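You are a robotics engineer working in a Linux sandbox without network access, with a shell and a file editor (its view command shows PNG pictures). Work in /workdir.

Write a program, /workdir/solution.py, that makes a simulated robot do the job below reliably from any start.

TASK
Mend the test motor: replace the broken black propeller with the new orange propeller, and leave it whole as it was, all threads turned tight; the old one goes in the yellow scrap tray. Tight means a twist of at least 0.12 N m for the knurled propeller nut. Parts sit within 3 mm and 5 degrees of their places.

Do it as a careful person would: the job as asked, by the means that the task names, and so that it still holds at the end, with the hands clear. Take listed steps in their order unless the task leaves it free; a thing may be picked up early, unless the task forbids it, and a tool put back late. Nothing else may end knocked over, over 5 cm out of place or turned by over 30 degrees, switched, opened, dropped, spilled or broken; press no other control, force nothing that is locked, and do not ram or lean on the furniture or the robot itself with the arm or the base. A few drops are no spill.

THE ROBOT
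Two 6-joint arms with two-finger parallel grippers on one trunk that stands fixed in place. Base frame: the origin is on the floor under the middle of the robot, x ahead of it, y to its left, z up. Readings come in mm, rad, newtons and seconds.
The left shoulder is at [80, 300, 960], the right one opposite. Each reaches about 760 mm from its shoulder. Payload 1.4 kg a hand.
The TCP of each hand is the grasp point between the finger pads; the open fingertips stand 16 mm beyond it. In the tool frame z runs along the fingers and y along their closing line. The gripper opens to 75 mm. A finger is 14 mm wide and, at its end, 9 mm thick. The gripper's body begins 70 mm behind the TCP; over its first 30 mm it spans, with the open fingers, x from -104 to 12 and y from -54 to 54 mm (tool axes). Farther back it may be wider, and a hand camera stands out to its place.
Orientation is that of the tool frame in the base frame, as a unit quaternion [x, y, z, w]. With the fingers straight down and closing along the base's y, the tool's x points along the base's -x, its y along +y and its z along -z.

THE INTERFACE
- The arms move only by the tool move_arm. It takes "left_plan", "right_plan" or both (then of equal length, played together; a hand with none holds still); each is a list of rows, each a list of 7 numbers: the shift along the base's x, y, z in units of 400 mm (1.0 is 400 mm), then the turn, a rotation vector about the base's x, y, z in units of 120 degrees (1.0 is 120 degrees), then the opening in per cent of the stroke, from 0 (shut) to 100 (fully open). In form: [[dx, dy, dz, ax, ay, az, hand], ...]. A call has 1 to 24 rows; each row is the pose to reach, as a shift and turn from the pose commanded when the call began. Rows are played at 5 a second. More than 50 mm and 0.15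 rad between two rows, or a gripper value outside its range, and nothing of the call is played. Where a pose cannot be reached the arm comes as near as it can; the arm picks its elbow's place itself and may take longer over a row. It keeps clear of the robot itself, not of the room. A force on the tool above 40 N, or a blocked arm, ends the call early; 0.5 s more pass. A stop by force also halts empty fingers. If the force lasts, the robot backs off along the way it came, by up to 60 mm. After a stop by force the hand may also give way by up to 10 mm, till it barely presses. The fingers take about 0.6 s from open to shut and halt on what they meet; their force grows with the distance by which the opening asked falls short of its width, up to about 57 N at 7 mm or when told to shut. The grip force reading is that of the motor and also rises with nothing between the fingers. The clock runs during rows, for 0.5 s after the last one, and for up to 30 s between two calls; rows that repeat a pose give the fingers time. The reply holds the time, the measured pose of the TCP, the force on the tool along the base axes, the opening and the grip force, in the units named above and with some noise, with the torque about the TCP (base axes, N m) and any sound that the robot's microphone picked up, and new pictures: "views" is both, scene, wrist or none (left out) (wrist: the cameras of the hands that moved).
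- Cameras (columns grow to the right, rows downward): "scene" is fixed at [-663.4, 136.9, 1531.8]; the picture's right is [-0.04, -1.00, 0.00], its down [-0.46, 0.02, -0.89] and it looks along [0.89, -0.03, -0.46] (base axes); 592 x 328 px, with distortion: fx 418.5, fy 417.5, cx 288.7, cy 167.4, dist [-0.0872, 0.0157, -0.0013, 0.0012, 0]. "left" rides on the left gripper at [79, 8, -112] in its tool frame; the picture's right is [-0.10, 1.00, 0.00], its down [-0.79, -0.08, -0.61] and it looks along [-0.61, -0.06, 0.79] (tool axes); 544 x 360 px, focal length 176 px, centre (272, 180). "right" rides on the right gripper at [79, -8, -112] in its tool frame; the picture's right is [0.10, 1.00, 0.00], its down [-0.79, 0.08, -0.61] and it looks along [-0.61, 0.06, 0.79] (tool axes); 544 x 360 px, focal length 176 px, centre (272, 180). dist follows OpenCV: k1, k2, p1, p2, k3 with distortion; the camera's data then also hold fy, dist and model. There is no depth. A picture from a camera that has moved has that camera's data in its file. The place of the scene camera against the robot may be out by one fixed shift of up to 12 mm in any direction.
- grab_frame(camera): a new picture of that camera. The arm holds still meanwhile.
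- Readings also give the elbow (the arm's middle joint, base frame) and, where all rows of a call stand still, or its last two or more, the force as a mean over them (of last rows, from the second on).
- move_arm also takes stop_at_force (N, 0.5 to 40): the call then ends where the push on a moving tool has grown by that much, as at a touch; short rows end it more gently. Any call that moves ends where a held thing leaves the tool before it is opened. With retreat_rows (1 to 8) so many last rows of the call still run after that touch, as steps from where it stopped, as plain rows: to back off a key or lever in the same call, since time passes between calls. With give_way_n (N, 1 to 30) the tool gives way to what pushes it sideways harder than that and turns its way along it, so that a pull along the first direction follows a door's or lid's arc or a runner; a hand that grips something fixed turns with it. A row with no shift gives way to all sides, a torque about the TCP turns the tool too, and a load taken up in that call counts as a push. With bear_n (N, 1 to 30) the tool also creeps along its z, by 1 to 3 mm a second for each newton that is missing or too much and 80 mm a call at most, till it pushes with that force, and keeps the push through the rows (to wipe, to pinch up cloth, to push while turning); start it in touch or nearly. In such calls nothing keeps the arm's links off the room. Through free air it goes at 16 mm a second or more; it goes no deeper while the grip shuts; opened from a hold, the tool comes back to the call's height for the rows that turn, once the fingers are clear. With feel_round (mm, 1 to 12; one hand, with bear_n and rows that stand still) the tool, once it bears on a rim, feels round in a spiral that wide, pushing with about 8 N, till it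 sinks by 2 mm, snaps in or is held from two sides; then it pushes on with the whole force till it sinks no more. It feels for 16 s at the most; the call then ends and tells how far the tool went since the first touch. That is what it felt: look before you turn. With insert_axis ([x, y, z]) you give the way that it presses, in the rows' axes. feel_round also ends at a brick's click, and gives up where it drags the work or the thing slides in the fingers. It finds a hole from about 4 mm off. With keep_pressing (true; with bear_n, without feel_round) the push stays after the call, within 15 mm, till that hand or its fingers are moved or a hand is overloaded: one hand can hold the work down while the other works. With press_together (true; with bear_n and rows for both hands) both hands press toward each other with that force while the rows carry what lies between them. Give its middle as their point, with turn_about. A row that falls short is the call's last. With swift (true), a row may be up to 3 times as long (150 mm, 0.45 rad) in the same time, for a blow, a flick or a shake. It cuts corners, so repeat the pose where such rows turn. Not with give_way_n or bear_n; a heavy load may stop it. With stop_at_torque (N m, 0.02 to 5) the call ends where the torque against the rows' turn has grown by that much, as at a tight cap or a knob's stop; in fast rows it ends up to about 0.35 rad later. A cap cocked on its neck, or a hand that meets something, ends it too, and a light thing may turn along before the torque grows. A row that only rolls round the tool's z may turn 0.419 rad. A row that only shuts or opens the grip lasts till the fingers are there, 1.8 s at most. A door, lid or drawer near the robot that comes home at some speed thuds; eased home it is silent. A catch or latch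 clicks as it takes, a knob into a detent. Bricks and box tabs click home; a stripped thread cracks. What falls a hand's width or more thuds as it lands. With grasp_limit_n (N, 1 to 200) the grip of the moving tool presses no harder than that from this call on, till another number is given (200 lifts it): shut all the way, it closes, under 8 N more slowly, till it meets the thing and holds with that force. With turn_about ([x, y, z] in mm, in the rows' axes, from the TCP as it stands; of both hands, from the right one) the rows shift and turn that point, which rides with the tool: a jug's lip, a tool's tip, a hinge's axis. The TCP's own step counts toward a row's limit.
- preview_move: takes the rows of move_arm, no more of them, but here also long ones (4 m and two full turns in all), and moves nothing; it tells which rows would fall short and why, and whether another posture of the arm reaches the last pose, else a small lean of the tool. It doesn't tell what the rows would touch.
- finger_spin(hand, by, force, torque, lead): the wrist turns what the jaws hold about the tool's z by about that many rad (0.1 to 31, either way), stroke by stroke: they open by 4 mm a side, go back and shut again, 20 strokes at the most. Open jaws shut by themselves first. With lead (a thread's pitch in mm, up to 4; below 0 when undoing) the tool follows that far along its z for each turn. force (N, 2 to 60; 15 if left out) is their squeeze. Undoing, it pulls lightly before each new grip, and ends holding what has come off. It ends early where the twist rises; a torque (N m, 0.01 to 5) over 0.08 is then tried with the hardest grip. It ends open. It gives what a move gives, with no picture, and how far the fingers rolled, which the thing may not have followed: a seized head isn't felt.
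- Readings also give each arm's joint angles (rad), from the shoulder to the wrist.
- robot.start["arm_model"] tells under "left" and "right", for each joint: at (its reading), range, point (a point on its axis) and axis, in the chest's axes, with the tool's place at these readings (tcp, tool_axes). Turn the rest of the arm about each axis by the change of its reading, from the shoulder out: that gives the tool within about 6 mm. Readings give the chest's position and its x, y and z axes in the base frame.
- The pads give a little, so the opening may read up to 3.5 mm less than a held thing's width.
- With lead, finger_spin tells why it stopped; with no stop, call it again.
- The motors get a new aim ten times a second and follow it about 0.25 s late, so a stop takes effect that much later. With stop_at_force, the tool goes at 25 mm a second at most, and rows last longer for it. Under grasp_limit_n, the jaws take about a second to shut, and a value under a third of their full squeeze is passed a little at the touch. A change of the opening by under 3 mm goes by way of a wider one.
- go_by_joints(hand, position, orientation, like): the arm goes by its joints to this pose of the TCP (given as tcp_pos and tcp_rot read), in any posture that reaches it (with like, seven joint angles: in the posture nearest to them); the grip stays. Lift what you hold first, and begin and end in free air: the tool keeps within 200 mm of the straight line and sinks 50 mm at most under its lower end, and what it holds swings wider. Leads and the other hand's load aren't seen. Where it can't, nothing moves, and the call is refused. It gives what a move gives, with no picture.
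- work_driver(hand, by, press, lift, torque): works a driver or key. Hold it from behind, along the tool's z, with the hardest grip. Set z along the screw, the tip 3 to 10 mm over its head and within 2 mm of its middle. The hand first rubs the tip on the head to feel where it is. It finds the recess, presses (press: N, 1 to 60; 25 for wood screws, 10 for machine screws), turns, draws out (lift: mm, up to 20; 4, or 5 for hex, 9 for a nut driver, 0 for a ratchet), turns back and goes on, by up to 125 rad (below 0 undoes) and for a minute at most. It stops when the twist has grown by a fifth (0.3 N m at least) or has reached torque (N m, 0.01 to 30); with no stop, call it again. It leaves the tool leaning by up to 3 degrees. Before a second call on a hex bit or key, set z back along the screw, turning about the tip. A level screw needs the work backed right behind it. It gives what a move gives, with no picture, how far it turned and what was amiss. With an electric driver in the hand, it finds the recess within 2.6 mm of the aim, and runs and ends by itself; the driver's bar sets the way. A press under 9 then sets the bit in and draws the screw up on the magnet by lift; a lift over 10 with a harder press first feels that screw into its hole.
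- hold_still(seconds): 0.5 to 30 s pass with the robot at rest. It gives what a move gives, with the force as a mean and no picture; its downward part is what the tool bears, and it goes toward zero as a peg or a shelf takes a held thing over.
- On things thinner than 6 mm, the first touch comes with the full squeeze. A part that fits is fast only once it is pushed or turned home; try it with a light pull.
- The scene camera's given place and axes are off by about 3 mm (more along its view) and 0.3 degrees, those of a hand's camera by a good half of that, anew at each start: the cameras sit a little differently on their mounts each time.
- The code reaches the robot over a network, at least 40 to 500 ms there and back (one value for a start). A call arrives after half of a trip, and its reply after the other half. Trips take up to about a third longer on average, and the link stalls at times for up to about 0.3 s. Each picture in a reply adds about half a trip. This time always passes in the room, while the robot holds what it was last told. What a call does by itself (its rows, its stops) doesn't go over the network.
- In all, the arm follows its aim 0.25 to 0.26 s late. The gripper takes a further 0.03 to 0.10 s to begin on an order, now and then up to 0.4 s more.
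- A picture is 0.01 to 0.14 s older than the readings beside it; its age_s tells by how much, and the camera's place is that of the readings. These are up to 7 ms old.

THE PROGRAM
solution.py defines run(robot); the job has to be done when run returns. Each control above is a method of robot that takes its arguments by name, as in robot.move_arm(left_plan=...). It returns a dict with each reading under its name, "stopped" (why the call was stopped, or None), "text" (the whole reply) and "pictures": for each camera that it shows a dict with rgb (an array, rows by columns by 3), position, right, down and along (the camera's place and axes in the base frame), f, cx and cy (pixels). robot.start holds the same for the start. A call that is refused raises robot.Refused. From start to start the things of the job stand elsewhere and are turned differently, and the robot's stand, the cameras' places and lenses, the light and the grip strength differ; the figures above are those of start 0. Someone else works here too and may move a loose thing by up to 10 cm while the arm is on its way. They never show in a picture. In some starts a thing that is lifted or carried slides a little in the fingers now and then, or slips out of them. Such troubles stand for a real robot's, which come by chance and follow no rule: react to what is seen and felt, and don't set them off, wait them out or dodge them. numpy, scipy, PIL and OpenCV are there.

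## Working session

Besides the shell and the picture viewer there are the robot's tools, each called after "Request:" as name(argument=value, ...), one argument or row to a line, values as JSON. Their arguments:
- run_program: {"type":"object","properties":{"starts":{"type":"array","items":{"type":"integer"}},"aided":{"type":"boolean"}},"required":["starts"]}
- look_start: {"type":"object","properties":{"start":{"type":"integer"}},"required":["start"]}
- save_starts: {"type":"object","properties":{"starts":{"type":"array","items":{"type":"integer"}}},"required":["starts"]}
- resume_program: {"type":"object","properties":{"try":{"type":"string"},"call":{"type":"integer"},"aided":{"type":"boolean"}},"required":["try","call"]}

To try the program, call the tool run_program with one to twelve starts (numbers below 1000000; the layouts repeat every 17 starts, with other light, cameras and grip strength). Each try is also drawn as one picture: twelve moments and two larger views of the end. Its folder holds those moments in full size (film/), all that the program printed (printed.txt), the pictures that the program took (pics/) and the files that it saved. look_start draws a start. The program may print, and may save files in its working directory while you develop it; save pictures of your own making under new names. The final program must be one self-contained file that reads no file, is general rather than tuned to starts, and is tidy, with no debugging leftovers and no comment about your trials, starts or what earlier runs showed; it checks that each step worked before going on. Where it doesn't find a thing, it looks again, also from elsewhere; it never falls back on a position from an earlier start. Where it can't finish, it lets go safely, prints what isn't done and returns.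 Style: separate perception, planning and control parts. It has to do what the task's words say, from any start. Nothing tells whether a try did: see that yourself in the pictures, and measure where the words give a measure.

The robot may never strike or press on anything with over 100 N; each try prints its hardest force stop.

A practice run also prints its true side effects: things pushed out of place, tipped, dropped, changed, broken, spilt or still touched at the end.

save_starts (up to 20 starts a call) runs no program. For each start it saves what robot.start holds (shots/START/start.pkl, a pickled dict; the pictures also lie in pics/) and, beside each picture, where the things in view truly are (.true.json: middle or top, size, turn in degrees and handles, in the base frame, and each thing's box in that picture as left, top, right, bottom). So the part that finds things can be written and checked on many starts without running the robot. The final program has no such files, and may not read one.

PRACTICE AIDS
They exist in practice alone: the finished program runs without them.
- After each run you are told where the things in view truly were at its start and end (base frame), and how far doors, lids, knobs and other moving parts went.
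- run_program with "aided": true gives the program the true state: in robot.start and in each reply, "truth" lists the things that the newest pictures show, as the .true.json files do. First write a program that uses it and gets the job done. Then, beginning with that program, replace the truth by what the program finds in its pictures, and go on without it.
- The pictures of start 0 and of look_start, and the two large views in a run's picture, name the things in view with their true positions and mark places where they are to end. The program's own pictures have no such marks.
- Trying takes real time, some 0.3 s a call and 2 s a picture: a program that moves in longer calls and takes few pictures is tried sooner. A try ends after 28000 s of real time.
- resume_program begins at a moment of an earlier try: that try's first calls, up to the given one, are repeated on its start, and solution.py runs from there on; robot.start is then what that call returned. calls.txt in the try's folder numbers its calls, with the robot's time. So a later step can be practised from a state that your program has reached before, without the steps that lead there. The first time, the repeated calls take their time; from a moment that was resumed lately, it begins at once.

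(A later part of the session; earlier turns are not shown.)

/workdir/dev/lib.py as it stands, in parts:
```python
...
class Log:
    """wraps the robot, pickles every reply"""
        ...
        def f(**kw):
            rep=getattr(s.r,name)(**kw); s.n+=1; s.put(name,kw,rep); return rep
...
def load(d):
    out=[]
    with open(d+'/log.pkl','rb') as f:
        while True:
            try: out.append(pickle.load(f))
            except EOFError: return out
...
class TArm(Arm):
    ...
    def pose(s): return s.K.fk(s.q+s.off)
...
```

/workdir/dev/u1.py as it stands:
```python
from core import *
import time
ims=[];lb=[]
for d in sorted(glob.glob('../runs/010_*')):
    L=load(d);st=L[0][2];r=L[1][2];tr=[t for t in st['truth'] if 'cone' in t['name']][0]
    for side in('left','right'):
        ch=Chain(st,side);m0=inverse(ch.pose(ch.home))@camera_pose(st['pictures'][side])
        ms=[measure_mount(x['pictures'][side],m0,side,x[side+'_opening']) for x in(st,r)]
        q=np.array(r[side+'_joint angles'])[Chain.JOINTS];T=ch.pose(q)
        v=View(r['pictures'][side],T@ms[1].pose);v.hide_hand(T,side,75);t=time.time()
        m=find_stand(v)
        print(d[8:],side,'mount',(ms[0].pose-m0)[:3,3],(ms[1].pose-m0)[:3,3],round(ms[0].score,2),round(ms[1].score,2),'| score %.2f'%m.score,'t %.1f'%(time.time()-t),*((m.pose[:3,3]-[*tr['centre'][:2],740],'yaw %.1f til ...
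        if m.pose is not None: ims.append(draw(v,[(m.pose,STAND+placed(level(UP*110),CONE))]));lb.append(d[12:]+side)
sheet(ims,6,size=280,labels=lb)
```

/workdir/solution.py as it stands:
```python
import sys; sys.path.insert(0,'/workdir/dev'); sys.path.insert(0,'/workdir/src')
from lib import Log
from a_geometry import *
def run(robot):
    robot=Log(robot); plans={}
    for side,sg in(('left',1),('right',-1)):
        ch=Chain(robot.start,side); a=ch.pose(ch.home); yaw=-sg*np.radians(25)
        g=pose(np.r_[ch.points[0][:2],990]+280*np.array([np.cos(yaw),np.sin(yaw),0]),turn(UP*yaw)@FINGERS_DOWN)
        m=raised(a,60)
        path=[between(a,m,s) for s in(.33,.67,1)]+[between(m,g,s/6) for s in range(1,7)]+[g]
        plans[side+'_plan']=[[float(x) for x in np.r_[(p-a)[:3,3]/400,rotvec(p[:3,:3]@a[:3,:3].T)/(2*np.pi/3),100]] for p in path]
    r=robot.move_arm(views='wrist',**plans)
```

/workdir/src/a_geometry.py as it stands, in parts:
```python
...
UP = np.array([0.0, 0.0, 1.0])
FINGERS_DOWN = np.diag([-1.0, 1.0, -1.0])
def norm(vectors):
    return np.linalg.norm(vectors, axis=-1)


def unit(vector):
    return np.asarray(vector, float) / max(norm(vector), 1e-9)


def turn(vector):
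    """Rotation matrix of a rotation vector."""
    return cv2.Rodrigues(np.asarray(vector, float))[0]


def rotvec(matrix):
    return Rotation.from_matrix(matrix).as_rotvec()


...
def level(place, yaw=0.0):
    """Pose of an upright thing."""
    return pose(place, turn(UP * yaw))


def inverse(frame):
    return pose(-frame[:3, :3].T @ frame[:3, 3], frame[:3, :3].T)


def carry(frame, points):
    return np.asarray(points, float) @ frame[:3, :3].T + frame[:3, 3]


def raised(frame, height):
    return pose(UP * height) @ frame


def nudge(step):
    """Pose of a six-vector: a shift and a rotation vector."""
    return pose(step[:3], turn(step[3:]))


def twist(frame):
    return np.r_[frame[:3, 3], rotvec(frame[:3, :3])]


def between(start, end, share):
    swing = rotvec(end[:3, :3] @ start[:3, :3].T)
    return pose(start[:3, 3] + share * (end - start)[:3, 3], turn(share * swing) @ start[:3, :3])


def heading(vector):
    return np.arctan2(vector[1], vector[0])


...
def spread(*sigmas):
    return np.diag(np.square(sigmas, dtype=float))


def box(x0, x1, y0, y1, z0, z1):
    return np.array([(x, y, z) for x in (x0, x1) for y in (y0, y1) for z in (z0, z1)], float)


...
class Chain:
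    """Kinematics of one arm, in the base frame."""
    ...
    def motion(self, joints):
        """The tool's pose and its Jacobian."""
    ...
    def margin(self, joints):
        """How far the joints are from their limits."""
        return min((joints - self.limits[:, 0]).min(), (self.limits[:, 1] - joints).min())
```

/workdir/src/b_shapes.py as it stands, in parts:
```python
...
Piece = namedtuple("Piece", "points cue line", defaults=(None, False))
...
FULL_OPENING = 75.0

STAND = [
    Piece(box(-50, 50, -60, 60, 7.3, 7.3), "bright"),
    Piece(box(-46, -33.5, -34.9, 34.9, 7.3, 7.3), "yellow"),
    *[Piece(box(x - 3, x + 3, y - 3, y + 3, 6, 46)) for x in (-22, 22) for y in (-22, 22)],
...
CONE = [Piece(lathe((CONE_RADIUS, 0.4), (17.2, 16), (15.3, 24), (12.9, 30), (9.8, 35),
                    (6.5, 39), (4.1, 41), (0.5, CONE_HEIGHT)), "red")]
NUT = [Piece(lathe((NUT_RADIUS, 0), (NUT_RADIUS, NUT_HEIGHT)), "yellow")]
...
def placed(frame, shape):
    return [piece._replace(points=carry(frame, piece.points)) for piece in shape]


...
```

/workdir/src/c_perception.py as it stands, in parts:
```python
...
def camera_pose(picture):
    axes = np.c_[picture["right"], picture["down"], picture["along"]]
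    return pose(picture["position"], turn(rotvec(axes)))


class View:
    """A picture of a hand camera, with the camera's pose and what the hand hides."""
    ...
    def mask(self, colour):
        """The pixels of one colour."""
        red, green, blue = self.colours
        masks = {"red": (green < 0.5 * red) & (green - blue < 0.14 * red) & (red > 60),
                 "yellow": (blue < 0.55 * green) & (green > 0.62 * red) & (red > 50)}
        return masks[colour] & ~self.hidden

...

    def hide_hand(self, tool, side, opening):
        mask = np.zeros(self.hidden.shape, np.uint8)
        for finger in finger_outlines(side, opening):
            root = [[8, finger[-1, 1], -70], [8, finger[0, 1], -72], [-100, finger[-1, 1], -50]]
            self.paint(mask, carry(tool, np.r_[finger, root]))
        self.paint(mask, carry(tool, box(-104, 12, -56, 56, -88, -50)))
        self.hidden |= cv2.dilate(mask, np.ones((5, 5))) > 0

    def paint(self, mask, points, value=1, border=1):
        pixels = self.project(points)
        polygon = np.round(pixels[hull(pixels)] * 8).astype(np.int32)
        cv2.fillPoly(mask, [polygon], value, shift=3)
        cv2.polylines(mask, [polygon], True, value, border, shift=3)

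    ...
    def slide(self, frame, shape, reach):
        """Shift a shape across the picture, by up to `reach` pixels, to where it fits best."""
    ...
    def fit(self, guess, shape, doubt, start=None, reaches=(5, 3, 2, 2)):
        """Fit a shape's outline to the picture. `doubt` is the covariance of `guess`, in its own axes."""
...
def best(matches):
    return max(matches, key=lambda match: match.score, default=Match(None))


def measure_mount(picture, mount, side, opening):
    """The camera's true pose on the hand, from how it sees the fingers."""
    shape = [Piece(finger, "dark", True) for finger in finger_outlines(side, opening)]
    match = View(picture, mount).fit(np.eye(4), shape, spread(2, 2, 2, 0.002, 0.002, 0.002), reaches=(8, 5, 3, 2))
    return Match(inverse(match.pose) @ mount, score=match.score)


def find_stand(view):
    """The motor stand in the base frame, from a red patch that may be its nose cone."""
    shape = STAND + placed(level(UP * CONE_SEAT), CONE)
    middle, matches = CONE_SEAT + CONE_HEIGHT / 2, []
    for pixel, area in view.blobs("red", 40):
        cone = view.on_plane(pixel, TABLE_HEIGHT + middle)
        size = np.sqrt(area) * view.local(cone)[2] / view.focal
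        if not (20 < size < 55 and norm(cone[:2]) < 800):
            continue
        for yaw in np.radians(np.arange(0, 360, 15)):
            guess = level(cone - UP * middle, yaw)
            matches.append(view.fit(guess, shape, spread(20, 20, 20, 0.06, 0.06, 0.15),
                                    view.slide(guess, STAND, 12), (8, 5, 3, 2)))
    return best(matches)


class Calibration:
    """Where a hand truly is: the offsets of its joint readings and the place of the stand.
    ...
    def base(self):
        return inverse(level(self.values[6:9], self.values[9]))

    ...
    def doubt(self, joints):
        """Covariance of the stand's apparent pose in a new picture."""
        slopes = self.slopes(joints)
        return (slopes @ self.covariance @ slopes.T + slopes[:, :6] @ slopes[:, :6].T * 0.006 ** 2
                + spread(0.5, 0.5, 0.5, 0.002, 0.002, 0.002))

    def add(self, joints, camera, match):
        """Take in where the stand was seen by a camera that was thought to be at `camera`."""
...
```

```bash
cd /workdir/src; python3 - <<'E'
s=open('c_perception.py').read()
s=s.replace("""        self.paint(mask, carry(tool, box(-104, 12, -56, 56, -88, -50)))
""","""        body = np.r_[box(12, 12, -64, 64, -88, -70), box(-104, -104, -64, 64, -88, -48)]
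        self.paint(mask, carry(tool, body))
""")
s=s.replace("""            guess = level(cone - UP * middle, yaw)
            matches.append(view.fit(guess, shape, spread(20, 20, 20, 0.06, 0.06, 0.15),
                                    view.slide(guess, STAND, 12), (8, 5, 3, 2)))
""","""            guess = level(cone - UP * middle, yaw)
            match = view.fit(guess, shape, spread(20, 20, 20, 0.06, 0.06, 0.15),
                             view.slide(guess, STAND, 12), (8, 5, 3, 2))
            if view.covered(carry(match.pose, LABEL), "yellow") > 0.3:
                matches.append(match)
""")
s=s.replace("""    def hide_hand(self""","""    def covered(self, points, colour):
        \"\"\"The share of a convex piece's picture that shows a colour.\"\"\"
        area = np.zeros(self.hidden.shape, np.uint8)
        self.paint(area, points)
        return np.sum(self.mask(colour)[area > 0]) / max(area.sum(), 1)

    def hide_hand(self""")
s=s.replace("""(blue < 0.55 * green) & (green > 0.62 * red)""","""(blue < 0.7 * green) & (green > 0.62 * red)""")
open('c_perception.py','w').write(s)
s=open('b_shapes.py').read()
s=s.replace("""STAND = [""","""LABEL = box(-46, -33.5, -34.9, 34.9, 7.3, 7.3)
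STAND = [""").replace("""Piece(box(-46, -33.5, -34.9, 34.9, 7.3, 7.3), "yellow")""","""Piece(LABEL, "yellow")""")
open('b_shapes.py','w').write(s)
E
cat > e_control.py <<'E'


# =============================================================================
# Control
# =============================================================================

class Trouble(Exception):
    """A step of the job could not be done."""


class Arm:
    """Moves one arm in the calibrated frame, making up for the friction of its joints.

    A joint comes to rest short of its aim by `band` on the side it came from, and
    off by a slowly changing `bias`; both are learned from the moves in free air.
    """

    STIFFNESS = np.array([80, 80, 80, 10, 10, 10.0])
    ROW_SHIFT, ROW_TURN, MOST_ROWS = 48.0, 0.145, 24

    def __init__(self, robot, side):
        self.robot, self.side = robot, side
        self.chain = Chain(robot.start, side)
        picture = robot.start["pictures"][side]
        given = inverse(self.chain.pose(self.chain.home)) @ camera_pose(picture)
        self.mount = measure_mount(picture, given, side, robot.start[side + "_opening"]).pose
        self.calibration = Calibration(self.chain, self.mount)
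        self.aim, self.bias, self.lean = self.chain.home, np.zeros(6), np.zeros(6)
        self.band = np.array([4, 12, 11, 7, 6, 7]) * 1e-3
        self.stroke = 100.0
        self.read(robot.start)

    # ---- readings

    def read(self, reply):
        """Take in a reply; the rounded joint angles are sharpened by the TCP's reading."""
        self.reply = reply
        joints = np.array(reply[self.side + "_joint angles"])[Chain.JOINTS]
        tool, jacobian = self.chain.motion(joints)
        shift, miss = jacobian[:3], reply[self.side + "_tcp_pos"] - tool[:3, 3]
        self.joints = joints + shift.T @ np.linalg.solve(shift @ shift.T + 200 ** 2 * np.eye(3), miss)

    @property
    def tool(self):
        return self.calibration.tool(self.joints)

    @property
    def opening(self):
        return self.reply[self.side + "_opening"]

    @property
    def shoulder(self):
        return carry(self.calibration.base, self.chain.points[0])

    def solve(self, goal, near=None, margin=0.03):
        """The joint readings at which the tool is at `goal`, or None where it is out of reach."""
        offsets = self.calibration.offsets
        joints = self.chain.solve(inverse(self.calibration.base) @ goal,
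                                  (self.joints if near is None else near) + offsets)
        if joints is None or self.chain.margin(joints - offsets) < margin:
            return None
        return joints - offsets

    # ---- commands

    def send(self, aims, **options):
        """Play a list of joint aims, in as many rows and calls as they need."""
        frames, postures = [self.chain.pose(self.aim)], [self.aim]
        for aim in aims:
            aim = np.clip(aim, self.chain.limits[:, 0] + 0.005, self.chain.limits[:, 1] - 0.005)
            step, last = twist(inverse(frames[-1]) @ self.chain.pose(aim)), postures[-1]
            count = int(max(norm(step[:3]) / self.ROW_SHIFT, norm(step[3:]) / self.ROW_TURN) * 1.02) + 1
            for share in np.arange(1, count + 1) / count:
                postures.append(last + share * (aim - last))
                frames.append(self.chain.pose(postures[-1]))
        for first in range(0, len(frames) - 1, self.MOST_ROWS):
            origin, *batch = frames[first:first + self.MOST_ROWS + 1]
            rows = [[*(frame - origin)[:3, 3] / 400,
                     *rotvec(frame[:3, :3] @ origin[:3, :3].T) / np.radians(120), self.stroke]
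                    for frame in batch]
            self.read(self.robot.move_arm(**{self.side + "_plan": np.array(rows).tolist()}, **options))
            self.aim = postures[first + len(batch)]
            if self.reply["stopped"]:
                self.aim, self.lean = self.joints + self.bias, np.zeros(6)
                return False
        return True

    def follow(self, path, free=True, load=np.zeros(6), **options):
        """Pass through a list of joint readings; `load` is a joint torque to add on top."""
        aims, last = [], self.joints
        for joints in path:
            moving = np.abs(joints - last) > 0.0007
            self.lean = np.where(moving, np.sign(joints - last), self.lean)
            last = np.where(moving, joints, last)
            aims.append(joints + self.bias + self.band * self.lean + load / self.STIFFNESS)
        before = self.joints
        done = self.send(aims + aims[-1:], **options)
        if done and free:
            short = np.clip(path[-1] - self.joints, -0.015, 0.015)
            self.bias = self.bias + 0.35 * short
            learn = 0.15 * (np.abs(self.joints - before) > 0.003)
            self.band = np.clip(self.band + learn * short * self.lean, 0.002, 0.025)
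        return done

    def line(self, goal, step, start=None):
        """Joint readings along the straight way to a pose, easing in and out."""
        start = self.tool if start is None else start
        way = twist(inverse(start) @ goal)
        count = int(max(norm(way[:3]) / step, norm(way[3:]) / 0.13)) + 1
        shares = np.arange(1, count + 1) / count
        if count > 2:
            shares = np.r_[shares[0] / 2, shares[:-1], 1 - shares[0] / 3, 1]
        path = [self.joints]
        for share in shares:
            path.append(self.solve(between(start, goal, share), path[-1], margin=-0.05))
            if path[-1] is None:
                raise Trouble("a pose is out of reach")
        return path[1:]

    def move(self, goal, step=25.0, **options):
        return self.follow(self.line(goal, step), **options)

    def swing(self, joints, pace=0.1):
        """Go to a posture by the joints."""
        start = self.joints
        count = int(np.max(np.abs(joints - start) * [1, 1, 1, 0.7, 0.7, 0.7]) / pace) + 1
        shares = np.r_[0.4, np.arange(1, count), count - 0.3, count] / count
        return self.follow([start + share * (joints - start) for share in shares])

    def settle(self, goal, point=(0, 0, 0), across=0.5, along=1.2, tries=8):
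        """Bring a point that rides with the tool to where it is at `goal`; the wrist does the last bit."""
        for _ in range(tries):
            miss = carry(goal, point) - carry(self.tool, point)
            askew = norm(rotvec(goal[:3, :3] @ self.tool[:3, :3].T))
            if abs(miss[2]) > along or norm(miss[:2]) > 3 or askew > 0.025:
                self.move(goal)
            elif norm(miss[:2]) > across:
                jacobian = self.calibration.base[:2, :3] @ self.chain.motion(self.joints)[1][:3, 3:5]
                joints = self.joints.copy()
                joints[3:5] += np.linalg.solve(jacobian, miss[:2])
                self.lean = np.zeros(6)
                self.follow([joints])
            else:
                return True
        return False

    def torques(self, force=(0, 0, 0), moment=(0, 0, 0)):
        """The joint torques with which the tool exerts a force (N) and a moment (N m)."""
        jacobian = self.chain.motion(self.joints + self.calibration.offsets)[1]
        axes = self.calibration.base[:3, :3].T
        return jacobian[:3].T @ axes @ force / 1000 + jacobian[3:].T @ axes @ moment

    def relax(self):
        """Stop pushing on anything."""
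        self.lean = np.zeros(6)
        self.follow([self.joints], free=False)

    def open(self, width):
        self.stroke = min(100.0, 100 * width / FULL_OPENING)
        self.send([self.aim] * 2)

    def shut(self, force):
        self.stroke = 0.0
        self.send([self.aim] * 3, grasp_limit_n=force)

    def snapshot(self):
        """A picture from the hand, at rest."""
        self.send([self.aim], views="wrist")
        view = View(self.reply["pictures"][self.side], self.tool @ self.mount)
        view.hide_hand(self.tool, self.side, self.opening)
        return view
E
cat > /workdir/dev/x1.py <<'E'
from core import *
from lib import Log
import contextlib
def grasp(place,yaw,lean=np.zeros(3)): return pose(place,turn(lean)@turn(UP*yaw)@FINGERS_DOWN)
def outward(arm,p): return unit(np.r_[(np.array(p)-arm.shoulder)[:2],0])
def leaning(arm,p,yaw,angle): return grasp(p,yaw,np.cross(outward(arm,p),UP)*angle)
def reachable(arm,frame,margin=0.06):
    for a in np.radians(np.arange(0,50,3)):
        g=pose(frame[:3,3],turn(np.cross(outward(arm,frame[:3,3]),UP)*a)@frame[:3,:3])
        if arm.solve(g,margin=margin) is not None: return g
def show(a,tag):
    T=a.tool;L=a.reply;k=a.side
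    print(tag,'t',L['t'],'p',T[:3,3].round(1),'tilt',np.degrees(T[:2,2]).round(1),'yaw %.1f'%np.degrees(heading(-T[:,0])),'F',L[k+'_contact_force'],'M',L[k+'_moment'],'op',L[k+'_opening'],L[k+'_grip_force'],L['stopped'] or '',' '.join(l for l in L['text'].split('\n') if l.startswith('heard')),flush=True)
def truth(a,*keys):
    for t in a.reply.get('truth') or []:
        if any(k in t['name'] for k in keys) and 'centre' in t and t['centre'][1]>-1e9: print('    truth',t['name'],t['centre'],t['yaw'],t['tilt'],t['size'])
BLADES=[Piece(box(-10,10,-102,102,99,109))]
def look(a,top,tag='look'):
    v=a.snapshot();sh=STAND+top;d=a.calibration.doubt(a.joints)
    m=v.fit(np.eye(4),sh,d)
    if m.score<0.7: m=best([m,v.fit(np.eye(4),sh,d*4,v.slide(np.eye(4),sh,25),(8,5,3,2))])
    if m.score>0.55: a.calibration.add(a.joints,v.camera,m); v.camera=a.tool@a.mount
    print(tag,'score %.2f'%m.score,'moved',carry(m.pose,[0,0,120])-[0,0,120],np.degrees(rotvec(m.pose[:3,:3])),'off',np.degrees(a.calibration.offsets),a.calibration.values[6:9])
    return v
def travel(a,goal,height=175):
    if a.tool[2,3]<height-10: a.move(reachable(a,raised(a.tool,height-a.tool[2,3])))
    top=reachable(a,raised(goal,max(0,height-goal[2,3])))
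    a.swing(a.solve(top))
    if goal[2,3]<height: a.move(goal)
def begin(robot):
    arms={s:Arm(robot,s) for s in('left','right')};found=[]
    for s,sg in(('left',1),('right',-1)):
        a=arms[s];yaw=-sg*np.radians(30);p=np.r_[a.shoulder[:2],1010]+350*np.array([np.cos(yaw),np.sin(yaw),0])
        a.move(raised(a.tool,60),40);a.swing(a.solve(leaning(a,p,yaw,np.radians(25))))
        v=a.snapshot();m=find_stand(v);print(s,'survey',m.score);found.append((m,a,v))
    m=best([f[0] for f in found]);side='left' if m.pose[1,3]>0 else 'right'
    for mm,a,v in found:
        a.calibration=Calibration(a.chain,a.mount,m.pose)
        if a.side!=side: a.swing(a.solve(a.calibration.base@raised(a.chain.pose(a.chain.home),50)))
        elif mm.score>0.7: a.calibration.add(a.joints,v.camera,mm)
    a=arms[side];top=BLADES+placed(level(UP*110),CONE);y0=heading(outward(a,[0,0,0]));look(a,top)
    for yaw,z in((-1.2,190),(1.2,190),(0,180)):
        a.swing(a.solve(reachable(a,grasp([0,0,z],y0+yaw))));look(a,top)
    return a,y0
def run(robot):
  with open('out.txt','w') as f, contextlib.redirect_stdout(f):
    robot=Log(robot);a,y0=begin(robot);top=BLADES+placed(level(UP*110),CONE)
    g=grasp([0,0,130],y0);a.open(55);a.move(raised(g,15));look(a,top);print(a.settle(g,across=0.8));show(a,'at cone')
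    a.shut(20);show(a,'shut');a.move(raised(g,12),3,free=False);show(a,'pull');a.move(raised(g,45),10);show(a,'up');look(a,BLADES+placed(level(UP*109),NUT))
    park=grasp([-95,-90 if a.side=='right' else 100,20],-np.pi/2 if a.side=='left' else np.pi/2)
    travel(a,raised(park,15));show(a,'over park');look(a,[]);a.settle(raised(park,4),across=1.5);show(a,'near');a.move(raised(park,-3),2,free=False);show(a,'down');a.relax();a.open(55);show(a,'open');a.move(raised(park,45));look(a,[]);truth(a,'cone')
    top=BLADES+placed(level(UP*109),NUT);a.open(40)
    travel(a,grasp([0,0,160],y0));look(a,top);truth(a,'nut','black prop')
    pickle.dump({k:v for k,v in a.__dict__.items() if k not in('robot','reply')},open('state.pkl','wb'));print('calls',robot.n)
    z=129
    for k in range(6):
        s=grasp([0,0,z],y0-1.4);e=grasp([0,0,z+0.5],y0+1.4)
        if k: a.follow(a.line(grasp([0,0,z],y0),25)[:-2]+a.line(s,25,grasp([0,0,z],y0))[1:])
        else: a.move(raised(s,15))
        a.settle(s,across=1.0);look(a,top);truth(a,'nut','black prop');show(a,'before');a.shut(20);show(a,'shut')
        a.move(e,free=False);show(a,'turned');a.move(raised(e,6),3,free=False);show(a,'pulled');look(a,BLADES);truth(a,'nut','black prop')
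        if a.tool[2,3]>z+5: break
        a.move(e,free=False);a.open(40)
E
cd /workdir; echo "import sys; sys.path.insert(0,'/workdir/dev')
from x1 import run" > solution.py; python3 -c "import solution"; cd dev; python3 u1.py | cut -c1-20,75-
```

```text
010_start0 left mounscore 0.97 t 3.2 [ 1.99  1.62 -1.14] yaw -1.4 tilt 1.2
010_start0 right mouscore 0.98 t 1.1 [-0.36 12.83 -0.78] yaw 2.6 tilt 1.6
010_start1 left mouncore 0.00 t 1.2
010_start1 right mou score 0.97 t 2.8 [2.5  4.42 2.3 ] yaw 0.2 tilt 0.9
010_start11 left mou score 0.00 t 0.0
010_start11 right mo| score 0.94 t 2.4 [11.64  5.89  4.42] yaw 0.5 tilt 3.1
010_start12 left mou score 0.86 t 2.8 [ 7.21 -9.07  2.04] yaw 2.9 tilt 2.3
010_start12 right mo| score 0.97 t 1.8 [-19.37  12.75   8.56] yaw 1.8 tilt 2.9
010_start14 left mou score 0.00 t 0.1
010_start14 right mo| score 0.96 t 2.3 [10.74  5.17  3.45] yaw -0.1 tilt 2.8
010_start15 left mou score 0.00 t 0.1
010_start15 right moe 0.93 t 1.7 [20.71 26.6   6.82] yaw 3.7 tilt 5.8
010_start16 left mou 0.00 t 0.1
010_start16 right mo| score 0.97 t 2.4 [ 2.13 -0.2   0.66] yaw -0.6 tilt 0.4
010_start2 left mounscore 0.00 t 0.1
010_start2 right mou score 0.96 t 1.7 [ 4.   11.47  4.03] yaw -1.1 tilt 2.9
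010_start6 left moun0.95 t 3.2 [-5.97  4.84 -2.92] yaw 1.6 tilt 1.2
010_start6 right mou score 0.85 t 0.8 [-0.2  16.09  6.84] yaw 0.4 tilt 2.4
010_start9 left mounscore 0.00 t 0.0
010_start9 right mouore 0.00 t 0.1
```

Request:
run_program(
  starts=[4,14],
  aided=true,
)

```text
start 4: the program ran to its end; ended at 216 s after 110 calls; force stops 0; side effects: none; picture: runs/011_start4/film.png
truly, at the start (base frame, mm): orange propeller middle [536.0, -23.0, 771.0], turned -103.0 degrees; red nose cone middle [400.0, 40.0, 871.0], turned -90.0 degrees; broken black propeller middle [400.0, 50.0, 843.0], turned -90.0 degrees; scrap tray top [450.0, 250.0, 744.0], turned -90.0 degrees; plywood deck middle [375.0, -370.0, 781.0], turned -90.0 degrees; yellow scrap tray middle [450.0, 250.0, 755.0], turned -90.0 degrees; green servo middle [505.0, -300.0, 763.0], turned -88.0 degrees; yellow servo middle [505.0, -240.0, 763.0], turned -93.0 degrees; red servo middle [505.0, -360.0, 763.0], turned -86.0 degrees; white servo horn middle [590.0, -300.0, 757.0], turned -90.0 degrees; white servo horn middle [590.0, -245.0, 757.0], turned -90.0 degrees; white servo horn middle [590.0, -355.0, 757.0], turned -90.0 degrees; horn holder middle [590.0, -300.0, 748.0], turned -90.0 degrees; black clamp strap middle [545.0, -460.0, 747.0], turned -87.0 degrees; grey receiver middle [410.0, -545.0, 752.0], turned -94.0 degrees; blue radio battery middle [340.0, -545.0, 752.0], turned -85.0 degrees
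truly, at the end (base frame, mm): orange propeller middle [536.0, -23.0, 771.0], turned -103.0 degrees; knurled propeller nut middle [400.0, 40.0, 857.0], turned -39.0 degrees; red nose cone middle [305.0, 143.0, 761.0], turned -130.0 degrees; broken black propeller middle [400.0, 50.0, 843.0], turned -90.0 degrees; scrap tray top [450.0, 250.0, 744.0], turned -90.0 degrees; propeller holder middle [536.0, -23.0, 759.0], turned -103.0 degrees; plywood deck middle [375.0, -370.0, 781.0], turned -90.0 degrees; green servo middle [505.0, -300.0, 763.0], turned -88.0 degrees; red servo middle [505.0, -360.0, 763.0], turned -86.0 degrees; yellow servo middle [505.0, -240.0, 763.0], turned -93.0 degrees; yellow scrap tray middle [450.0, 250.0, 755.0], turned -90.0 degrees; white servo horn middle [590.0, -300.0, 757.0], turned -90.0 degrees; white servo horn middle [590.0, -355.0, 757.0], turned -90.0 degrees; white servo horn middle [590.0, -245.0, 757.0], turned -90.0 degrees; horn holder middle [590.0, -300.0, 748.0], turned -90.0 degrees; black clamp strap middle [545.0, -460.0, 747.0], turned -87.0 degrees

start 14: the program crashed; ended at 48 s after 27 calls; force stops 0; side effects: prop cone is still touched; picture: runs/011_start14/film.png
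truly, at the start (base frame, mm): orange propeller middle [634.0, -79.0, 771.0], turned -85.0 degrees; red nose cone middle [450.0, -60.0, 871.0], turned -90.0 degrees; broken black propeller middle [450.0, -50.0, 843.0], turned -90.0 degrees; scrap tray top [500.0, 150.0, 744.0], turned -90.0 degrees; yellow servo middle [555.0, -340.0, 763.0], turned -93.0 degrees; plywood deck middle [425.0, -470.0, 781.0], turned -90.0 degrees; green servo middle [555.0, -400.0, 763.0], turned -88.0 degrees; yellow scrap tray middle [500.0, 150.0, 755.0], turned -90.0 degrees; red servo middle [555.0, -460.0, 763.0], turned -86.0 degrees; white servo horn middle [640.0, -345.0, 757.0], turned -90.0 degrees; horn holder middle [640.0, -400.0, 748.0], turned -90.0 degrees; black clamp strap middle [595.0, -560.0, 747.0], turned -87.0 degrees; propeller holder middle [634.0, -79.0, 759.0], turned -85.0 degrees; blue radio battery middle [390.0, -645.0, 752.0], turned -85.0 degrees; grey receiver middle [460.0, -645.0, 752.0], turned -94.0 degrees; radio deck leaflet middle [784.0, -470.0, 873.0], turned -90.0 degrees
truly, at the end (base frame, mm): orange propeller middle [634.0, -79.0, 771.0], turned -85.0 degrees; red nose cone middle [450.0, -60.0, 871.0], turned -90.0 degrees; broken black propeller middle [450.0, -50.0, 843.0], turned -91.0 degrees; scrap tray top [500.0, 150.0, 744.0], turned -90.0 degrees; propeller holder middle [634.0, -79.0, 759.0], turned -85.0 degrees; yellow scrap tray middle [500.0, 150.0, 755.0], turned -90.0 degrees; yellow servo middle [555.0, -340.0, 763.0], turned -93.0 degrees; propeller leaflet middle [783.0, 22.0, 873.0], turned -89.0 degrees; white servo horn middle [640.0, -345.0, 757.0], turned -90.0 degrees; green servo middle [555.0, -400.0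, 763.0], turned -88.0 degrees; horn holder middle [640.0, -400.0, 748.0], turned -90.0 degrees; plywood deck middle [425.0, -470.0, 781.0], turned -90.0 degrees; red servo middle [555.0, -460.0, 763.0], turned -86.0 degrees
Traceback (most recent call last):
  File "/workdir/dev/x1.py", line 49, in run
    a.shut(20);show(a,'shut');a.move(raised(g,12),3,free=False);show(a,'pull');a.move(raised(g,45),10);show(a,'up');look(a,BLADES+placed(level(UP*109),NUT))
                                                                               ~~~~~~^^^^^^^^^^^^^^^^^
  File "/workdir/src/e_control.py", line 121, in move
    return self.follow(self.line(goal, step), **options)
                       ~~~~~~~~~^^^^^^^^^^^^
  File "/workdir/src/e_control.py", line 117, in line
    raise Trouble("a pose is out of reach")
core.Trouble: a pose is out of reach
```

```bash
cd /workdir; cut -c1-200 runs/011_start4/out.txt | grep -v "truth broken"; cut -c1-200 runs/011_start14/out.txt
```

```text
left survey 0.9597989949748744
right survey 0.8986486486486487
look score 0.98 moved [-0.39  0.25  0.71] [-0.16 -0.03 -0.05] off [ 0.17 -0.16 -0.16  0.59  3.83 -2.07] [405.32  44.22 741.67]
look score 1.00 moved [-3.97  1.43  0.18] [-0.96  0.16 -0.27] off [ 0.19 -0.37 -0.12  1.19  4.5  -1.57] [400.29  49.3  743.26]
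look score 1.00 moved [ 2.26  2.74 -0.01] [-0.11 -0.11  0.22] off [ 0.24 -0.43 -0.12  1.4   4.46 -0.97] [401.54  51.73 743.83]
look score 1.00 moved [-2.55 -2.34  0.03] [ 0.1   0.06 -0.53] off [ 0.19 -0.42 -0.12  1.25  4.42 -1.35] [400.01  49.27 743.45]
look score 1.00 moved [ 0.31 -1.26  1.2 ] [-0.25 -0.1   0.  ] off [ 0.18 -0.19  0.05  1.09  4.54 -1.35] [400.22  48.65 742.22]
True
at cone t 43.4 p [  0.2  -0.3 129.2] tilt [-0.  -0.2] yaw -37.8 F [-1.3, 0.8, -1.1] M [0.04, 0.0, 0.0] op 55.1 0.1  
shut t 46.1 p [  3.3  -0.6 130.7] tilt [ 0.6 -0.3] yaw -37.8 F [0.0, 0.0, -0.6] M [-0.03, -0.02, 0.02] op 34.1 16.0  
pull t 48.7 p [  0.9  -1.5 144.3] tilt [ 0.3 -0.4] yaw -38.0 F [0.5, 0.6, -0.6] M [-0.03, -0.02, -0.01] op 32.9 16.6  heard: pop
up t 50.7 p [  1.3   0.3 176.4] tilt [ 0.3 -0.2] yaw -37.6 F [-4.5, 2.1, -1.7] M [-0.04, -0.03, -0.01] op 32.9 17.0  
look score 0.91 moved [ 0.66  2.65 -1.17] [0.22 0.24 0.26] off [ 0.2  -0.35  0.07  0.95  4.41 -1.28] [400.92  49.94 742.1 ]
over park t 57.6 p [-96.9 100.3  34.1] tilt [-0.2 -0.2] yaw -90.2 F [-0.6, -0.7, 0.1] M [0.04, -0.01, 0.06] op 32.9 18.0  
look score 0.92 moved [-0.34  0.67  1.34] [-0.02 -0.18 -0.07] off [ 0.2  -0.37 -0.16  1.41  4.4  -1.44] [400.87  50.22 743.68]
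near t 60.9 p [-94.8  99.1  22.9] tilt [ 0.2 -0.3] yaw -90.0 F [-0.2, 0.6, -0.4] M [0.01, 0.02, 0.02] op 32.9 17.3  
down t 62.8 p [-94.7  99.5  19.2] tilt [ 0.1 -0.2] yaw -90.1 F [-0.2, -0.2, 6.0] M [-0.02, 0.01, 0.04] op 32.9 17.0  
open t 65.1 p [-94.6  99.3  19.7] tilt [ 0.  -0.2] yaw -90.1 F [1.0, -0.1, 0.6] M [0.01, -0.01, 0.01] op 55.1 0.0  
look score 0.93 moved [0.4  0.24 0.36] [ 0.05 -0.16 -0.07] off [ 0.2  -0.34 -0.08  1.36  4.35 -1.58] [401.02  50.42 743.43]
    truth red nose cone [305.0, 143.0, 761.0] -130.0 0 [35.0, 33.0, 42.0]
look score 0.97 moved [0.28 0.58 0.29] [-0.03  0.13 -0.02] off [ 0.21 -0.21 -0.12  1.22  4.39 -1.27] [401.47  50.3  742.79]
    truth knurled propeller nut [400.0, 40.0, 855.0] -90.0 0 [24.0, 23.0, 12.0]
calls 40
look score 0.97 moved [-1.82 -1.62  1.19] [-0.08 -0.11 -0.26] off [ 0.18 -0.17 -0.29  1.48  4.44 -1.57] [400.01  49.13 744.31]
    truth knurled propeller nut [400.0, 40.0, 855.0] -90.0 0 [24.0, 23.0, 12.0]
before t 84.4 p [  1.8   1.3 128.9] tilt [-0.1  0.1] yaw -117.7 F [0.8, -0.8, 0.3] M [0.01, -0.02, -0.04] op 39.9 0.0  
shut t 87.1 p [  0.8   1.2 130. ] tilt [-0.3  0.1] yaw -117.5 F [-0.1, 0.8, 0.1] M [0.02, 0.02, -0.03] op 22.8 17.0  
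turned t 90.8 p [ 17.4  -4.2 130.9] tilt [ 3.7 -1.8] yaw -26.6 F [0.4, 0.3, -0.1] M [-0.02, 0.0, 0.0] op 4.9 0.5 stopped in row 16 (left hand): the held thing left the tool; the commanded pose is now 
pulled t 94.1 p [ 18.1   1.4 130.7] tilt [ 3.9 -1.1] yaw 43.0 F [6.6, -0.3, -1.3] M [0.0, -0.05, -0.03] op 0.0 24.4  
look score 0.99 moved [-2.01  0.87 -1.89] [ 0.13  0.54 -0.15] off [ 0.19 -0.33 -0.7   1.56  4.56 -1.26] [400.1   48.94 745.05]
    truth knurled propeller nut [400.0, 40.0, 855.0] -90.0 0 [24.0, 23.0, 12.0]
look score 0.96 moved [2.17 0.81 1.69] [-0.16 -0.43  0.22] off [ 0.19 -0.16 -0.44  1.51  4.38 -1.53] [400.97  50.01 744.23]
    truth knurled propeller nut [400.0, 40.0, 855.0] -90.0 0 [24.0, 23.0, 12.0]
before t 112.8 p [ -2.8  -0.8 127.3] tilt [-0.1  0.4] yaw -118.5 F [-2.1, 2.5, -0.3] M [0.02, -0.03, 0.01] op 40.1 0.1  
shut t 115.5 p [ -0.7  -1.4 127.6] tilt [0.1 0.2] yaw -118.6 F [-0.2, -0.8, 0.5] M [0.05, 0.02, -0.04] op 22.5 17.8  
turned t 121.9 p [  2.6   2.3 127.5] tilt [-0.2 -1.3] yaw 41.9 F [3.0, -1.2, 0.2] M [-0.01, -0.06, -0.02] op 22.2 17.7  
pulled t 123.8 p [  1.2   1.4 128.1] tilt [-0.3 -1.3] yaw 42.0 F [1.1, -0.2, -3.6] M [-0.08, -0.06, -0.01] op 22.2 17.3  
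look score 1.00 moved [-0.36  0.29 -0.75] [ 0.04  0.17 -0.05] off [ 0.2  -0.32 -0.43  1.52  4.43 -1.35] [400.8   50.2  744.55]
    truth knurled propeller nut [400.0, 40.0, 856.0] 41.0 0 [24.0, 23.0, 12.0]
look score 0.97 moved [-0.75 -2.08  1.79] [-0.15 -0.29 -0.28] off [ 0.18 -0.14 -0.32  1.54  4.44 -1.54] [399.88  49.04 744.52]
    truth knurled propeller nut [400.0, 40.0, 856.0] 41.0 0 [24.0, 23.0, 12.0]
before t 134.5 p [  0.6   1.6 126.7] tilt [-0.4  0.4] yaw -117.7 F [2.7, -1.9, 0.6] M [0.01, 0.01, 0.04] op 40.3 0.0  
shut t 137.1 p [  0.7   1.8 127.3] tilt [0.  0.3] yaw -118.0 F [2.7, -1.7, 0.0] M [0.0, 0.04, 0.0] op 23.3 17.8  
turned t 143.5 p [  0.6   1.6 126.9] tilt [-0.5 -1.6] yaw 42.3 F [2.7, -2.0, -1.2] M [0.11, 0.01, -0.01] op 23.3 17.6  
pulled t 145.4 p [ -1.2   0.6 127.4] tilt [-0.6 -1.6] yaw 42.4 F [-1.7, 0.2, -7.2] M [-0.08, 0.0, -0.07] op 23.3 17.6  
look score 1.00 moved [ 0.25  1.99 -1.37] [0.16 0.26 0.14] off [ 0.2  -0.32 -0.45  1.54  4.42 -1.36] [400.73  50.23 744.75]
    truth knurled propeller nut [400.0, 40.0, 856.0] -161.0 0 [24.0, 23.0, 12.0]
look score 0.98 moved [-0.81 -2.43  1.83] [-0.06 -0.32 -0.3 ] off [ 0.17 -0.16 -0.28  1.53  4.42 -1.53] [399.66  48.97 744.68]
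    truth knurled propeller nut [400.0, 40.0, 856.0] -161.0 0 [24.0, 23.0, 12.0]
before t 156.1 p [  0.3   2.6 126.6] tilt [-0.2 -0.1] yaw -117.6 F [1.8, -2.0, 0.2] M [-0.02, 0.07, 0.03] op 40.0 0.0  
shut t 158.8 p [  0.4   1.9 126.7] tilt [0.1 0.1] yaw -118.0 F [1.5, 0.3, 0.0] M [-0.03, 0.04, 0.03] op 22.5 17.1  
turned t 165.2 p [  0.7   1.9 126.5] tilt [-0.5 -1.4] yaw 42.3 F [3.9, -1.9, -0.3] M [0.1, 0.09, -0.03] op 22.7 16.5  
pulled t 167.2 p [ -0.6   1.5 126.8] tilt [-0.8 -1.5] yaw 42.2 F [-0.4, 0.5, -4.2] M [-0.07, 0.07, -0.04] op 22.4 17.7  
look score 1.00 moved [ 0.37  2.26 -1.6 ] [0.21 0.27 0.16] off [ 0.2  -0.35 -0.41  1.54  4.38 -1.36] [400.65  50.36 744.92]
    truth knurled propeller nut [400.0, 40.0, 857.0] 2.0 0 [24.0, 23.0, 12.0]
look score 0.95 moved [-0.88 -2.53  2.03] [-0.07 -0.35 -0.27] off [ 0.17 -0.16 -0.26  1.5   4.39 -1.55] [399.63  48.94 744.64]
    truth knurled propeller nut [400.0, 40.0, 857.0] 2.0 0 [24.0, 23.0, 12.0]
before t 178.0 p [  1.    1.9 127.1] tilt [-0.3  0.4] yaw -117.4 F [2.8, -1.6, -0.1] M [-0.01, 0.01, 0.01] op 40.3 0.1  
shut t 180.7 p [  0.9   2.  126.8] tilt [0.1 0.3] yaw -118.1 F [0.9, 0.6, -0.3] M [0.05, 0.0, -0.01] op 23.1 16.6  
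turned t 187.1 p [  0.5   1.6 126.7] tilt [-0.6 -1.6] yaw 42.3 F [2.2, -2.3, -0.8] M [0.08, 0.06, 0.0] op 23.0 16.0  
pulled t 188.9 p [ -0.8   0.9 127. ] tilt [-0.6 -1.4] yaw 42.2 F [-0.6, -0.4, -6.5] M [0.0, 0.03, -0.03] op 23.0 16.0  
look score 1.00 moved [ 0.44  1.99 -1.47] [0.17 0.24 0.17] off [ 0.2  -0.34 -0.37  1.51  4.38 -1.39] [400.57  50.25 744.77]
    truth knurled propeller nut [400.0, 40.0, 857.0] 160.0 0 [24.0, 23.0, 12.0]
look score 0.95 moved [-0.93 -1.49  1.27] [ 0.05 -0.24 -0.18] off [ 0.17 -0.21 -0.32  1.5   4.36 -1.59] [399.8   49.21 744.82]
    truth knurled propeller nut [400.0, 40.0, 857.0] 160.0 0 [24.0, 23.0, 12.0]
before t 201.8 p [  1.8   1.1 128. ] tilt [0.1 0.1] yaw -118.1 F [-2.0, 2.0, 0.1] M [-0.01, 0.0, 0.05] op 39.9 0.0  
shut t 204.6 p [  0.6   1.  128.4] tilt [-0.2  0.3] yaw -118.2 F [-2.0, 1.7, 0.2] M [-0.07, -0.06, 0.06] op 23.1 16.9  
turned t 211.0 p [  1.1   1.4 128.6] tilt [-0.4 -1.5] yaw 42.1 F [3.5, -2.7, -0.9] M [0.1, 0.08, -0.04] op 23.0 17.1  
pulled t 212.8 p [ -0.3   0.9 129.1] tilt [-0.5 -1.5] yaw 42.2 F [-1.5, 0.7, -5.7] M [-0.04, 0.01, -0.04] op 23.0 17.1  
look score 1.00 moved [ 0.61  1.4  -1.28] [0.08 0.17 0.14] off [ 0.19 -0.35 -0.34  1.51  4.36 -1.43] [400.48  50.24 744.78]
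    truth knurled propeller nut [400.0, 40.0, 857.0] -39.0 0 [24.0, 23.0, 12.0]
left survey 0.9150943396226415
right survey 0.9763313609467456
look score 0.93 moved [ 0.2   0.32 -0.45] [-0.11  0.01  0.01] off [-0.04 -0.05 -0.12  3.29 -0.77  0.51] [436.71 -60.19 742.19]
look score 0.99 moved [ 1.58 -0.38 -0.57] [-0.96  0.11  0.25] off [-0.1   0.12 -0.28  2.8  -1.61 -0.68] [439.16 -57.17 741.57]
look score 0.97 moved [-0.34  3.24  1.04] [0.14 0.39 0.33] off [-0.08  0.39 -0.18  2.36 -1.17  0.28] [440.02 -54.71 740.43]
look score 0.98 moved [ 1.22 -1.33 -1.32] [-0.08  0.06 -0.16] off [-0.06  0.19 -0.2   2.53 -1.21  0.41] [440.52 -56.   740.96]
look score 0.97 moved [0.46 0.06 0.09] [-0.13 -0.02  0.01] off [-0.07  0.31 -0.17  2.42 -1.29  0.29] [440.98 -55.78 740.17]
True
at cone t 43.3 p [ -0.6  -0.3 128.9] tilt [-0.1  0. ] yaw 32.4 F [5.5, 3.5, 0.7] M [0.01, 0.02, -0.01] op 55.3 0.0  
shut t 45.8 p [ -1.2  -0.1 131.1] tilt [-0.1  0.2] yaw 32.3 F [2.3, 1.6, -0.5] M [-0.06, 0.02, -0.02] op 34.4 15.9  
pull t 47.8 p [ -1.4  -1.1 131.2] tilt [-0.9 -0.3] yaw 32.3 F [-3.3, -2.2, -1.3] M [-0.02, -0.06, -0.05] op 34.4 16.4  
```

```bash
cd /workdir/dev; cat > u2.py <<'E'
from core import *
from scipy.optimize import least_squares
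S=pickle.load(open('standfits.pkl','rb')) if 0 else None
BL=[Piece(box(-10,10,-102,102,99,109))]
def sights(run,side,tops,skip=()):
    L=load('../runs/'+run);st=L[0][2];ch=Chain(st,side);m0=inverse(ch.pose(ch.home))@camera_pose(st['pictures'][side]);mount=measure_mount(st['pictures'][side],m0,side,75).pose
    cal=None;out=[];last=ch.home;dirn=np.zeros(6);k=-1
    for n,kw,r in L[1:]:
        if side+'_joint angles' not in r: continue
        q=np.array(r[side+'_joint angles'])[Chain.JOINTS];dirn=np.where(abs(q-last)>0.002,np.sign(q-last),dirn);last=q
        if side not in r.get('pictures',{}): continue
        k+=1
        if k in skip: continue
        q=ch.solve(camera_pose(r['pictures'][side])@inverse(m0),q)
        if cal is None:
            v=View(r['pictures'][side],ch.pose(q)@mount);v.hide_hand(ch.pose(q),side,r[side+'_opening']);m=find_stand(v)
            if m.score<0.7: continue
            cal=Calibration(ch,mount,m.pose)
        else:
            v=View(r['pictures'][side],cal.tool(q)@mount);v.hide_hand(cal.tool(q),side,r[side+'_opening']);sh=STAND+tops(k)
            m=best([v.fit(np.eye(4),sh,cal.doubt(q)*4,s,(8,5,3,2,2)) for s in(None,v.slide(np.eye(4),sh,25))])
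            if m.score<0.8: continue
        cal.add(q,v.camera,m);out.append((q,inverse(v.camera)@m.pose,m.information,dirn.copy()))
    return ch,mount,cal,out
cone=BL+placed(level(UP*110),CONE);nut=BL+placed(level(UP*109.5),NUT)
def gravity(ch,q):
    T,Jm=ch.motion(q);t=np.zeros(6)
    def com(k,p):
        R=np.eye(3);s=np.zeros(3)
        for i in range(k+1):
            pt=R@ch.points[i]+s;R=R@turn(ch.axes[i]*(q[i]-ch.home[i]));s=pt-R@ch.points[i]
        return (R@p+s)[2]
    P=ch.points;ms=[(1.0,(P[1]+P[2])/2,1),(1.0,(P[2]+P[3])/2,2),(0.4,P[4],3),(0.35,P[5],4),(0.6,carry(ch.tool,[-35,0,-95.]),5)]
    E=lambda:sum(m*9.81e-3*com(k,p) for m,p,k in ms)
    e0=E();q=q.copy()
    for i in range(6): q[i]+=1e-4;t[i]=-(E()-e0)/1e-4;q[i]-=1e-4
    return t
if __name__=='__main__':
  for run,side,tops,skip in(('004_start4','left',lambda k:cone,()),('004_start4','right',lambda k:cone,()),('004_start8','left',lambda k:cone,()),('004_start8','right',lambda k:cone,()),('011_start4','left',lambda k:cone if k<6 else nut,range(11,30,2))):
    ch,mount,cal,S=sights(run,side,tops,skip);G=[gravity(ch,s[0]) for s in S];print(run,side,len(S))
    W=[np.linalg.cholesky(np.linalg.inv(np.linalg.inv(s[2]+1e-6*np.eye(6))+spread(.3,.3,.3,.002,.002,.002))).T for s in S]
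    def res(x,use):
        out=[]
        for s,g in zip(S,G):
            dq=x[:6]+('s' in use)*x[10:16]*g+('b' in use)*x[16:22]*s[3]+('c' in use)*x[28:34]*(s[0]-ch.home)
            T=inverse(level(x[6:9],x[9]))@ch.pose(s[0]+dq)@nudge(('t' in use)*x[22:28])@mount@s[1];out.append(twist(T))
        return np.array(out)
    x0=np.r_[cal.values,np.zeros(24)];sd=np.r_[cal.DOUBT,[.01]*6,[.005]*6,[2,2,2,.01,.01,.01],[.01]*6];pr=np.r_[cal.prior,np.zeros(24)]
    for use in('','s','b','t','c','sb','sbt'):
        x=least_squares(lambda x:np.r_[np.concatenate([w@r for w,r in zip(W,res(x,use))]),(x-pr)/sd],x0,x_scale=sd).x;r=res(x,use)
        top=r[:,:3]+np.cross(r[:,3:],[0,0,120])
        print('  %-4s'%use,'top rms',np.sqrt((top**2).mean(0)),'rot',np.degrees(np.sqrt((r[:,3:]**2).mean(0))),*(['sag',x[10:16]*1e3]*('s' in use)),*(['bl',x[16:22]*1e3]*('b' in use)),*(['tool',x[22:25],x[25:28]*1e3]*('t' in use)),*(['sc',x[28:]*1e3]*('c' in use)))
E
python3 u2.py
```

```text
004_start4 left 23
       top rms [0.93 1.41 1.47] rot [0.13 0.24 0.21]
  s    top rms [0.86 1.06 1.22] rot [0.14 0.25 0.22] sag [ 0.    1.92 -7.44 17.58 23.84  1.55]
  b    top rms [0.69 1.21 1.31] rot [0.1 0.2 0.2] bl [-2.17 -1.46  0.85  0.52 -2.05  2.41]
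  t    top rms [0.64 0.8  0.86] rot [0.14 0.2  0.21] tool [ 1.09 -0.81 -2.21] [-2.17 -0.02  1.75]
  c    top rms [0.82 0.93 1.23] rot [0.18 0.2  0.17] sc [-21.84 -12.04 -10.08 -12.74 -14.73   0.61]
  sb   top rms [0.67 0.89 1.2 ] rot [0.14 0.22 0.17] sag [-0.    2.2  -7.63 18.   19.2   1.44] bl [-2.3  -1.59  0.03  0.31 -1.36 -0.08]
  sbt  top rms [0.46 0.55 0.66] rot [0.12 0.15 0.16] sag [-0.    0.76 -8.79 13.51  4.33  2.18] bl [-2.07 -0.7   0.61 -0.04 -1.18 -0.74] tool [ 1.26 -0.62 -0.66] [-1.25 -0.45  1.62]
004_start4 right 23
       top rms [1.36 1.52 1.56] rot [0.17 0.26 0.2 ]
  s    top rms [0.91 1.29 1.24] rot [0.17 0.2  0.2 ] sag [ 0.    3.65 -6.29 27.37 16.91 -0.41]
  b    top rms [1.18 1.   1.64] rot [0.2  0.25 0.12] bl [-1.99  0.28 -1.52 -1.22 -1.11 -2.46]
  t    top rms [1.1  0.97 1.25] rot [0.2  0.25 0.22] tool [ 0.35 -0.97 -4.71] [-2.68  6.99  0.85]
  c    top rms [0.91 0.96 1.37] rot [0.16 0.13 0.17] sc [-30.42   8.18 -11.35 -34.47 -16.13  -1.11]
  sb   top rms [0.67 0.8  1.18] rot [0.16 0.14 0.13] sag [ 0.    1.29 -6.57 27.91 21.36 -0.12] bl [-2.38  0.15 -0.16  0.04 -0.78  0.16]
  sbt  top rms [0.66 0.45 0.91] rot [0.15 0.14 0.12] sag [ 0.    0.31 -9.84 25.05 10.64  1.2 ] bl [-2.04 -0.02  0.25  0.16 -0.15 -0.38] tool [ 0.87 -0.78 -1.89] [-1.4   1.43  0.69]
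004_start8 left 23
       top rms [1.11 1.32 1.18] rot [0.15 0.22 0.21]
  s    top rms [1.   1.09 1.05] rot [0.18 0.22 0.2 ] sag [-0.    2.92  2.19  5.67 26.71  0.85]
  b    top rms [0.85 1.09 1.1 ] rot [0.14 0.17 0.17] bl [-1.69 -2.17 -0.57 -0.   -1.63  2.42]
  t    top rms [0.9 1.2 0.8] rot [0.19 0.17 0.18] tool [ 1.48 -0.65 -2.07] [-1.51 -0.68  0.12]
  c    top rms [0.82 0.94 0.84] rot [0.16 0.16 0.16] sc [-12.82  -1.35  -7.94 -11.76 -14.82   1.11]
  sb   top rms [0.72 0.84 0.94] rot [0.15 0.17 0.13] sag [ 0.    1.91  2.18  5.73 26.48  0.36] bl [-1.9  -1.57 -0.89 -0.29 -0.58  0.08]
  sbt  top rms [0.59 0.87 0.77] rot [0.15 0.13 0.11] sag [-0.    0.49 -0.46  3.07 10.73  0.76] bl [-1.87 -0.24  0.05 -0.53 -0.6  -0.04] tool [ 1.37 -0.41 -1.24] [ 0.59 -1.2  -0.03]
004_start8 right 23
       top rms [0.7  0.9  1.17] rot [0.27 0.28 0.21]
  s    top rms [0.63 0.83 0.7 ] rot [0.2  0.17 0.23] sag [ 0.    2.43 -3.77 19.88 22.29  1.14]
  b    top rms [0.64 0.61 1.09] rot [0.23 0.27 0.19] bl [-1.47  1.24 -0.88 -0.85 -1.42 -3.22]
  t    top rms [0.65 0.73 0.91] rot [0.15 0.23 0.23] tool [ 0.08 -0.33 -4.22] [1.01 5.74 1.41]
  c    top rms [0.64 0.62 0.74] rot [0.19 0.14 0.22] sc [-22.08  -0.63 -12.62 -27.09 -16.96  -1.48]
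  sb   top rms [0.5  0.57 0.74] rot [0.19 0.12 0.15] sag [-0.    0.7  -2.49 18.79 23.82  1.46] bl [-1.9   1.04 -0.06 -0.11 -0.82 -0.93]
  sbt  top rms [0.46 0.56 0.7 ] rot [0.15 0.13 0.16] sag [-0.    0.34 -2.3  17.7  17.98  1.7 ] bl [-1.42  0.79  0.18 -0.05 -0.1  -1.6 ] tool [ 0.03 -0.49 -0.63] [1.55 2.86 1.63]
011_start4 left 15
       top rms [1.46 1.17 1.73] rot [0.26 0.38 0.23]
  s    top rms [1.04 1.   1.24] rot [0.22 0.36 0.24] sag [ -0.     4.    -3.48  13.14 -22.72   0.15]
  b    top rms [1.21 0.66 1.64] rot [0.26 0.36 0.23] bl [-2.45  1.13  1.47  0.26  0.84  1.17]
  t    top rms [1.1  1.08 1.31] rot [0.32 0.27 0.24] tool [ 1.86 -0.04 -4.65] [-0.98 -2.09  1.09]
  c    top rms [0.84 1.16 1.28] rot [0.31 0.24 0.17] sc [-31.95   4.71  -2.7  -10.32  -0.96   0.6 ]
  sb   top rms [0.76 0.67 1.11] rot [0.22 0.33 0.22] sag [-0.    3.67 -4.89 14.31  1.9   0.25] bl [-2.45  0.21  1.11  0.12  0.45  0.53]
  sbt  top rms [0.69 0.7  1.16] rot [0.26 0.28 0.21] sag [-0.    2.69 -3.18  7.99 14.34  0.34] bl [-2.27 -0.26  0.85  0.07  0.36 -0.12] tool [ 0.97 -0.18 -3.41] [ 0.35 -1.44  1.3 ]
```

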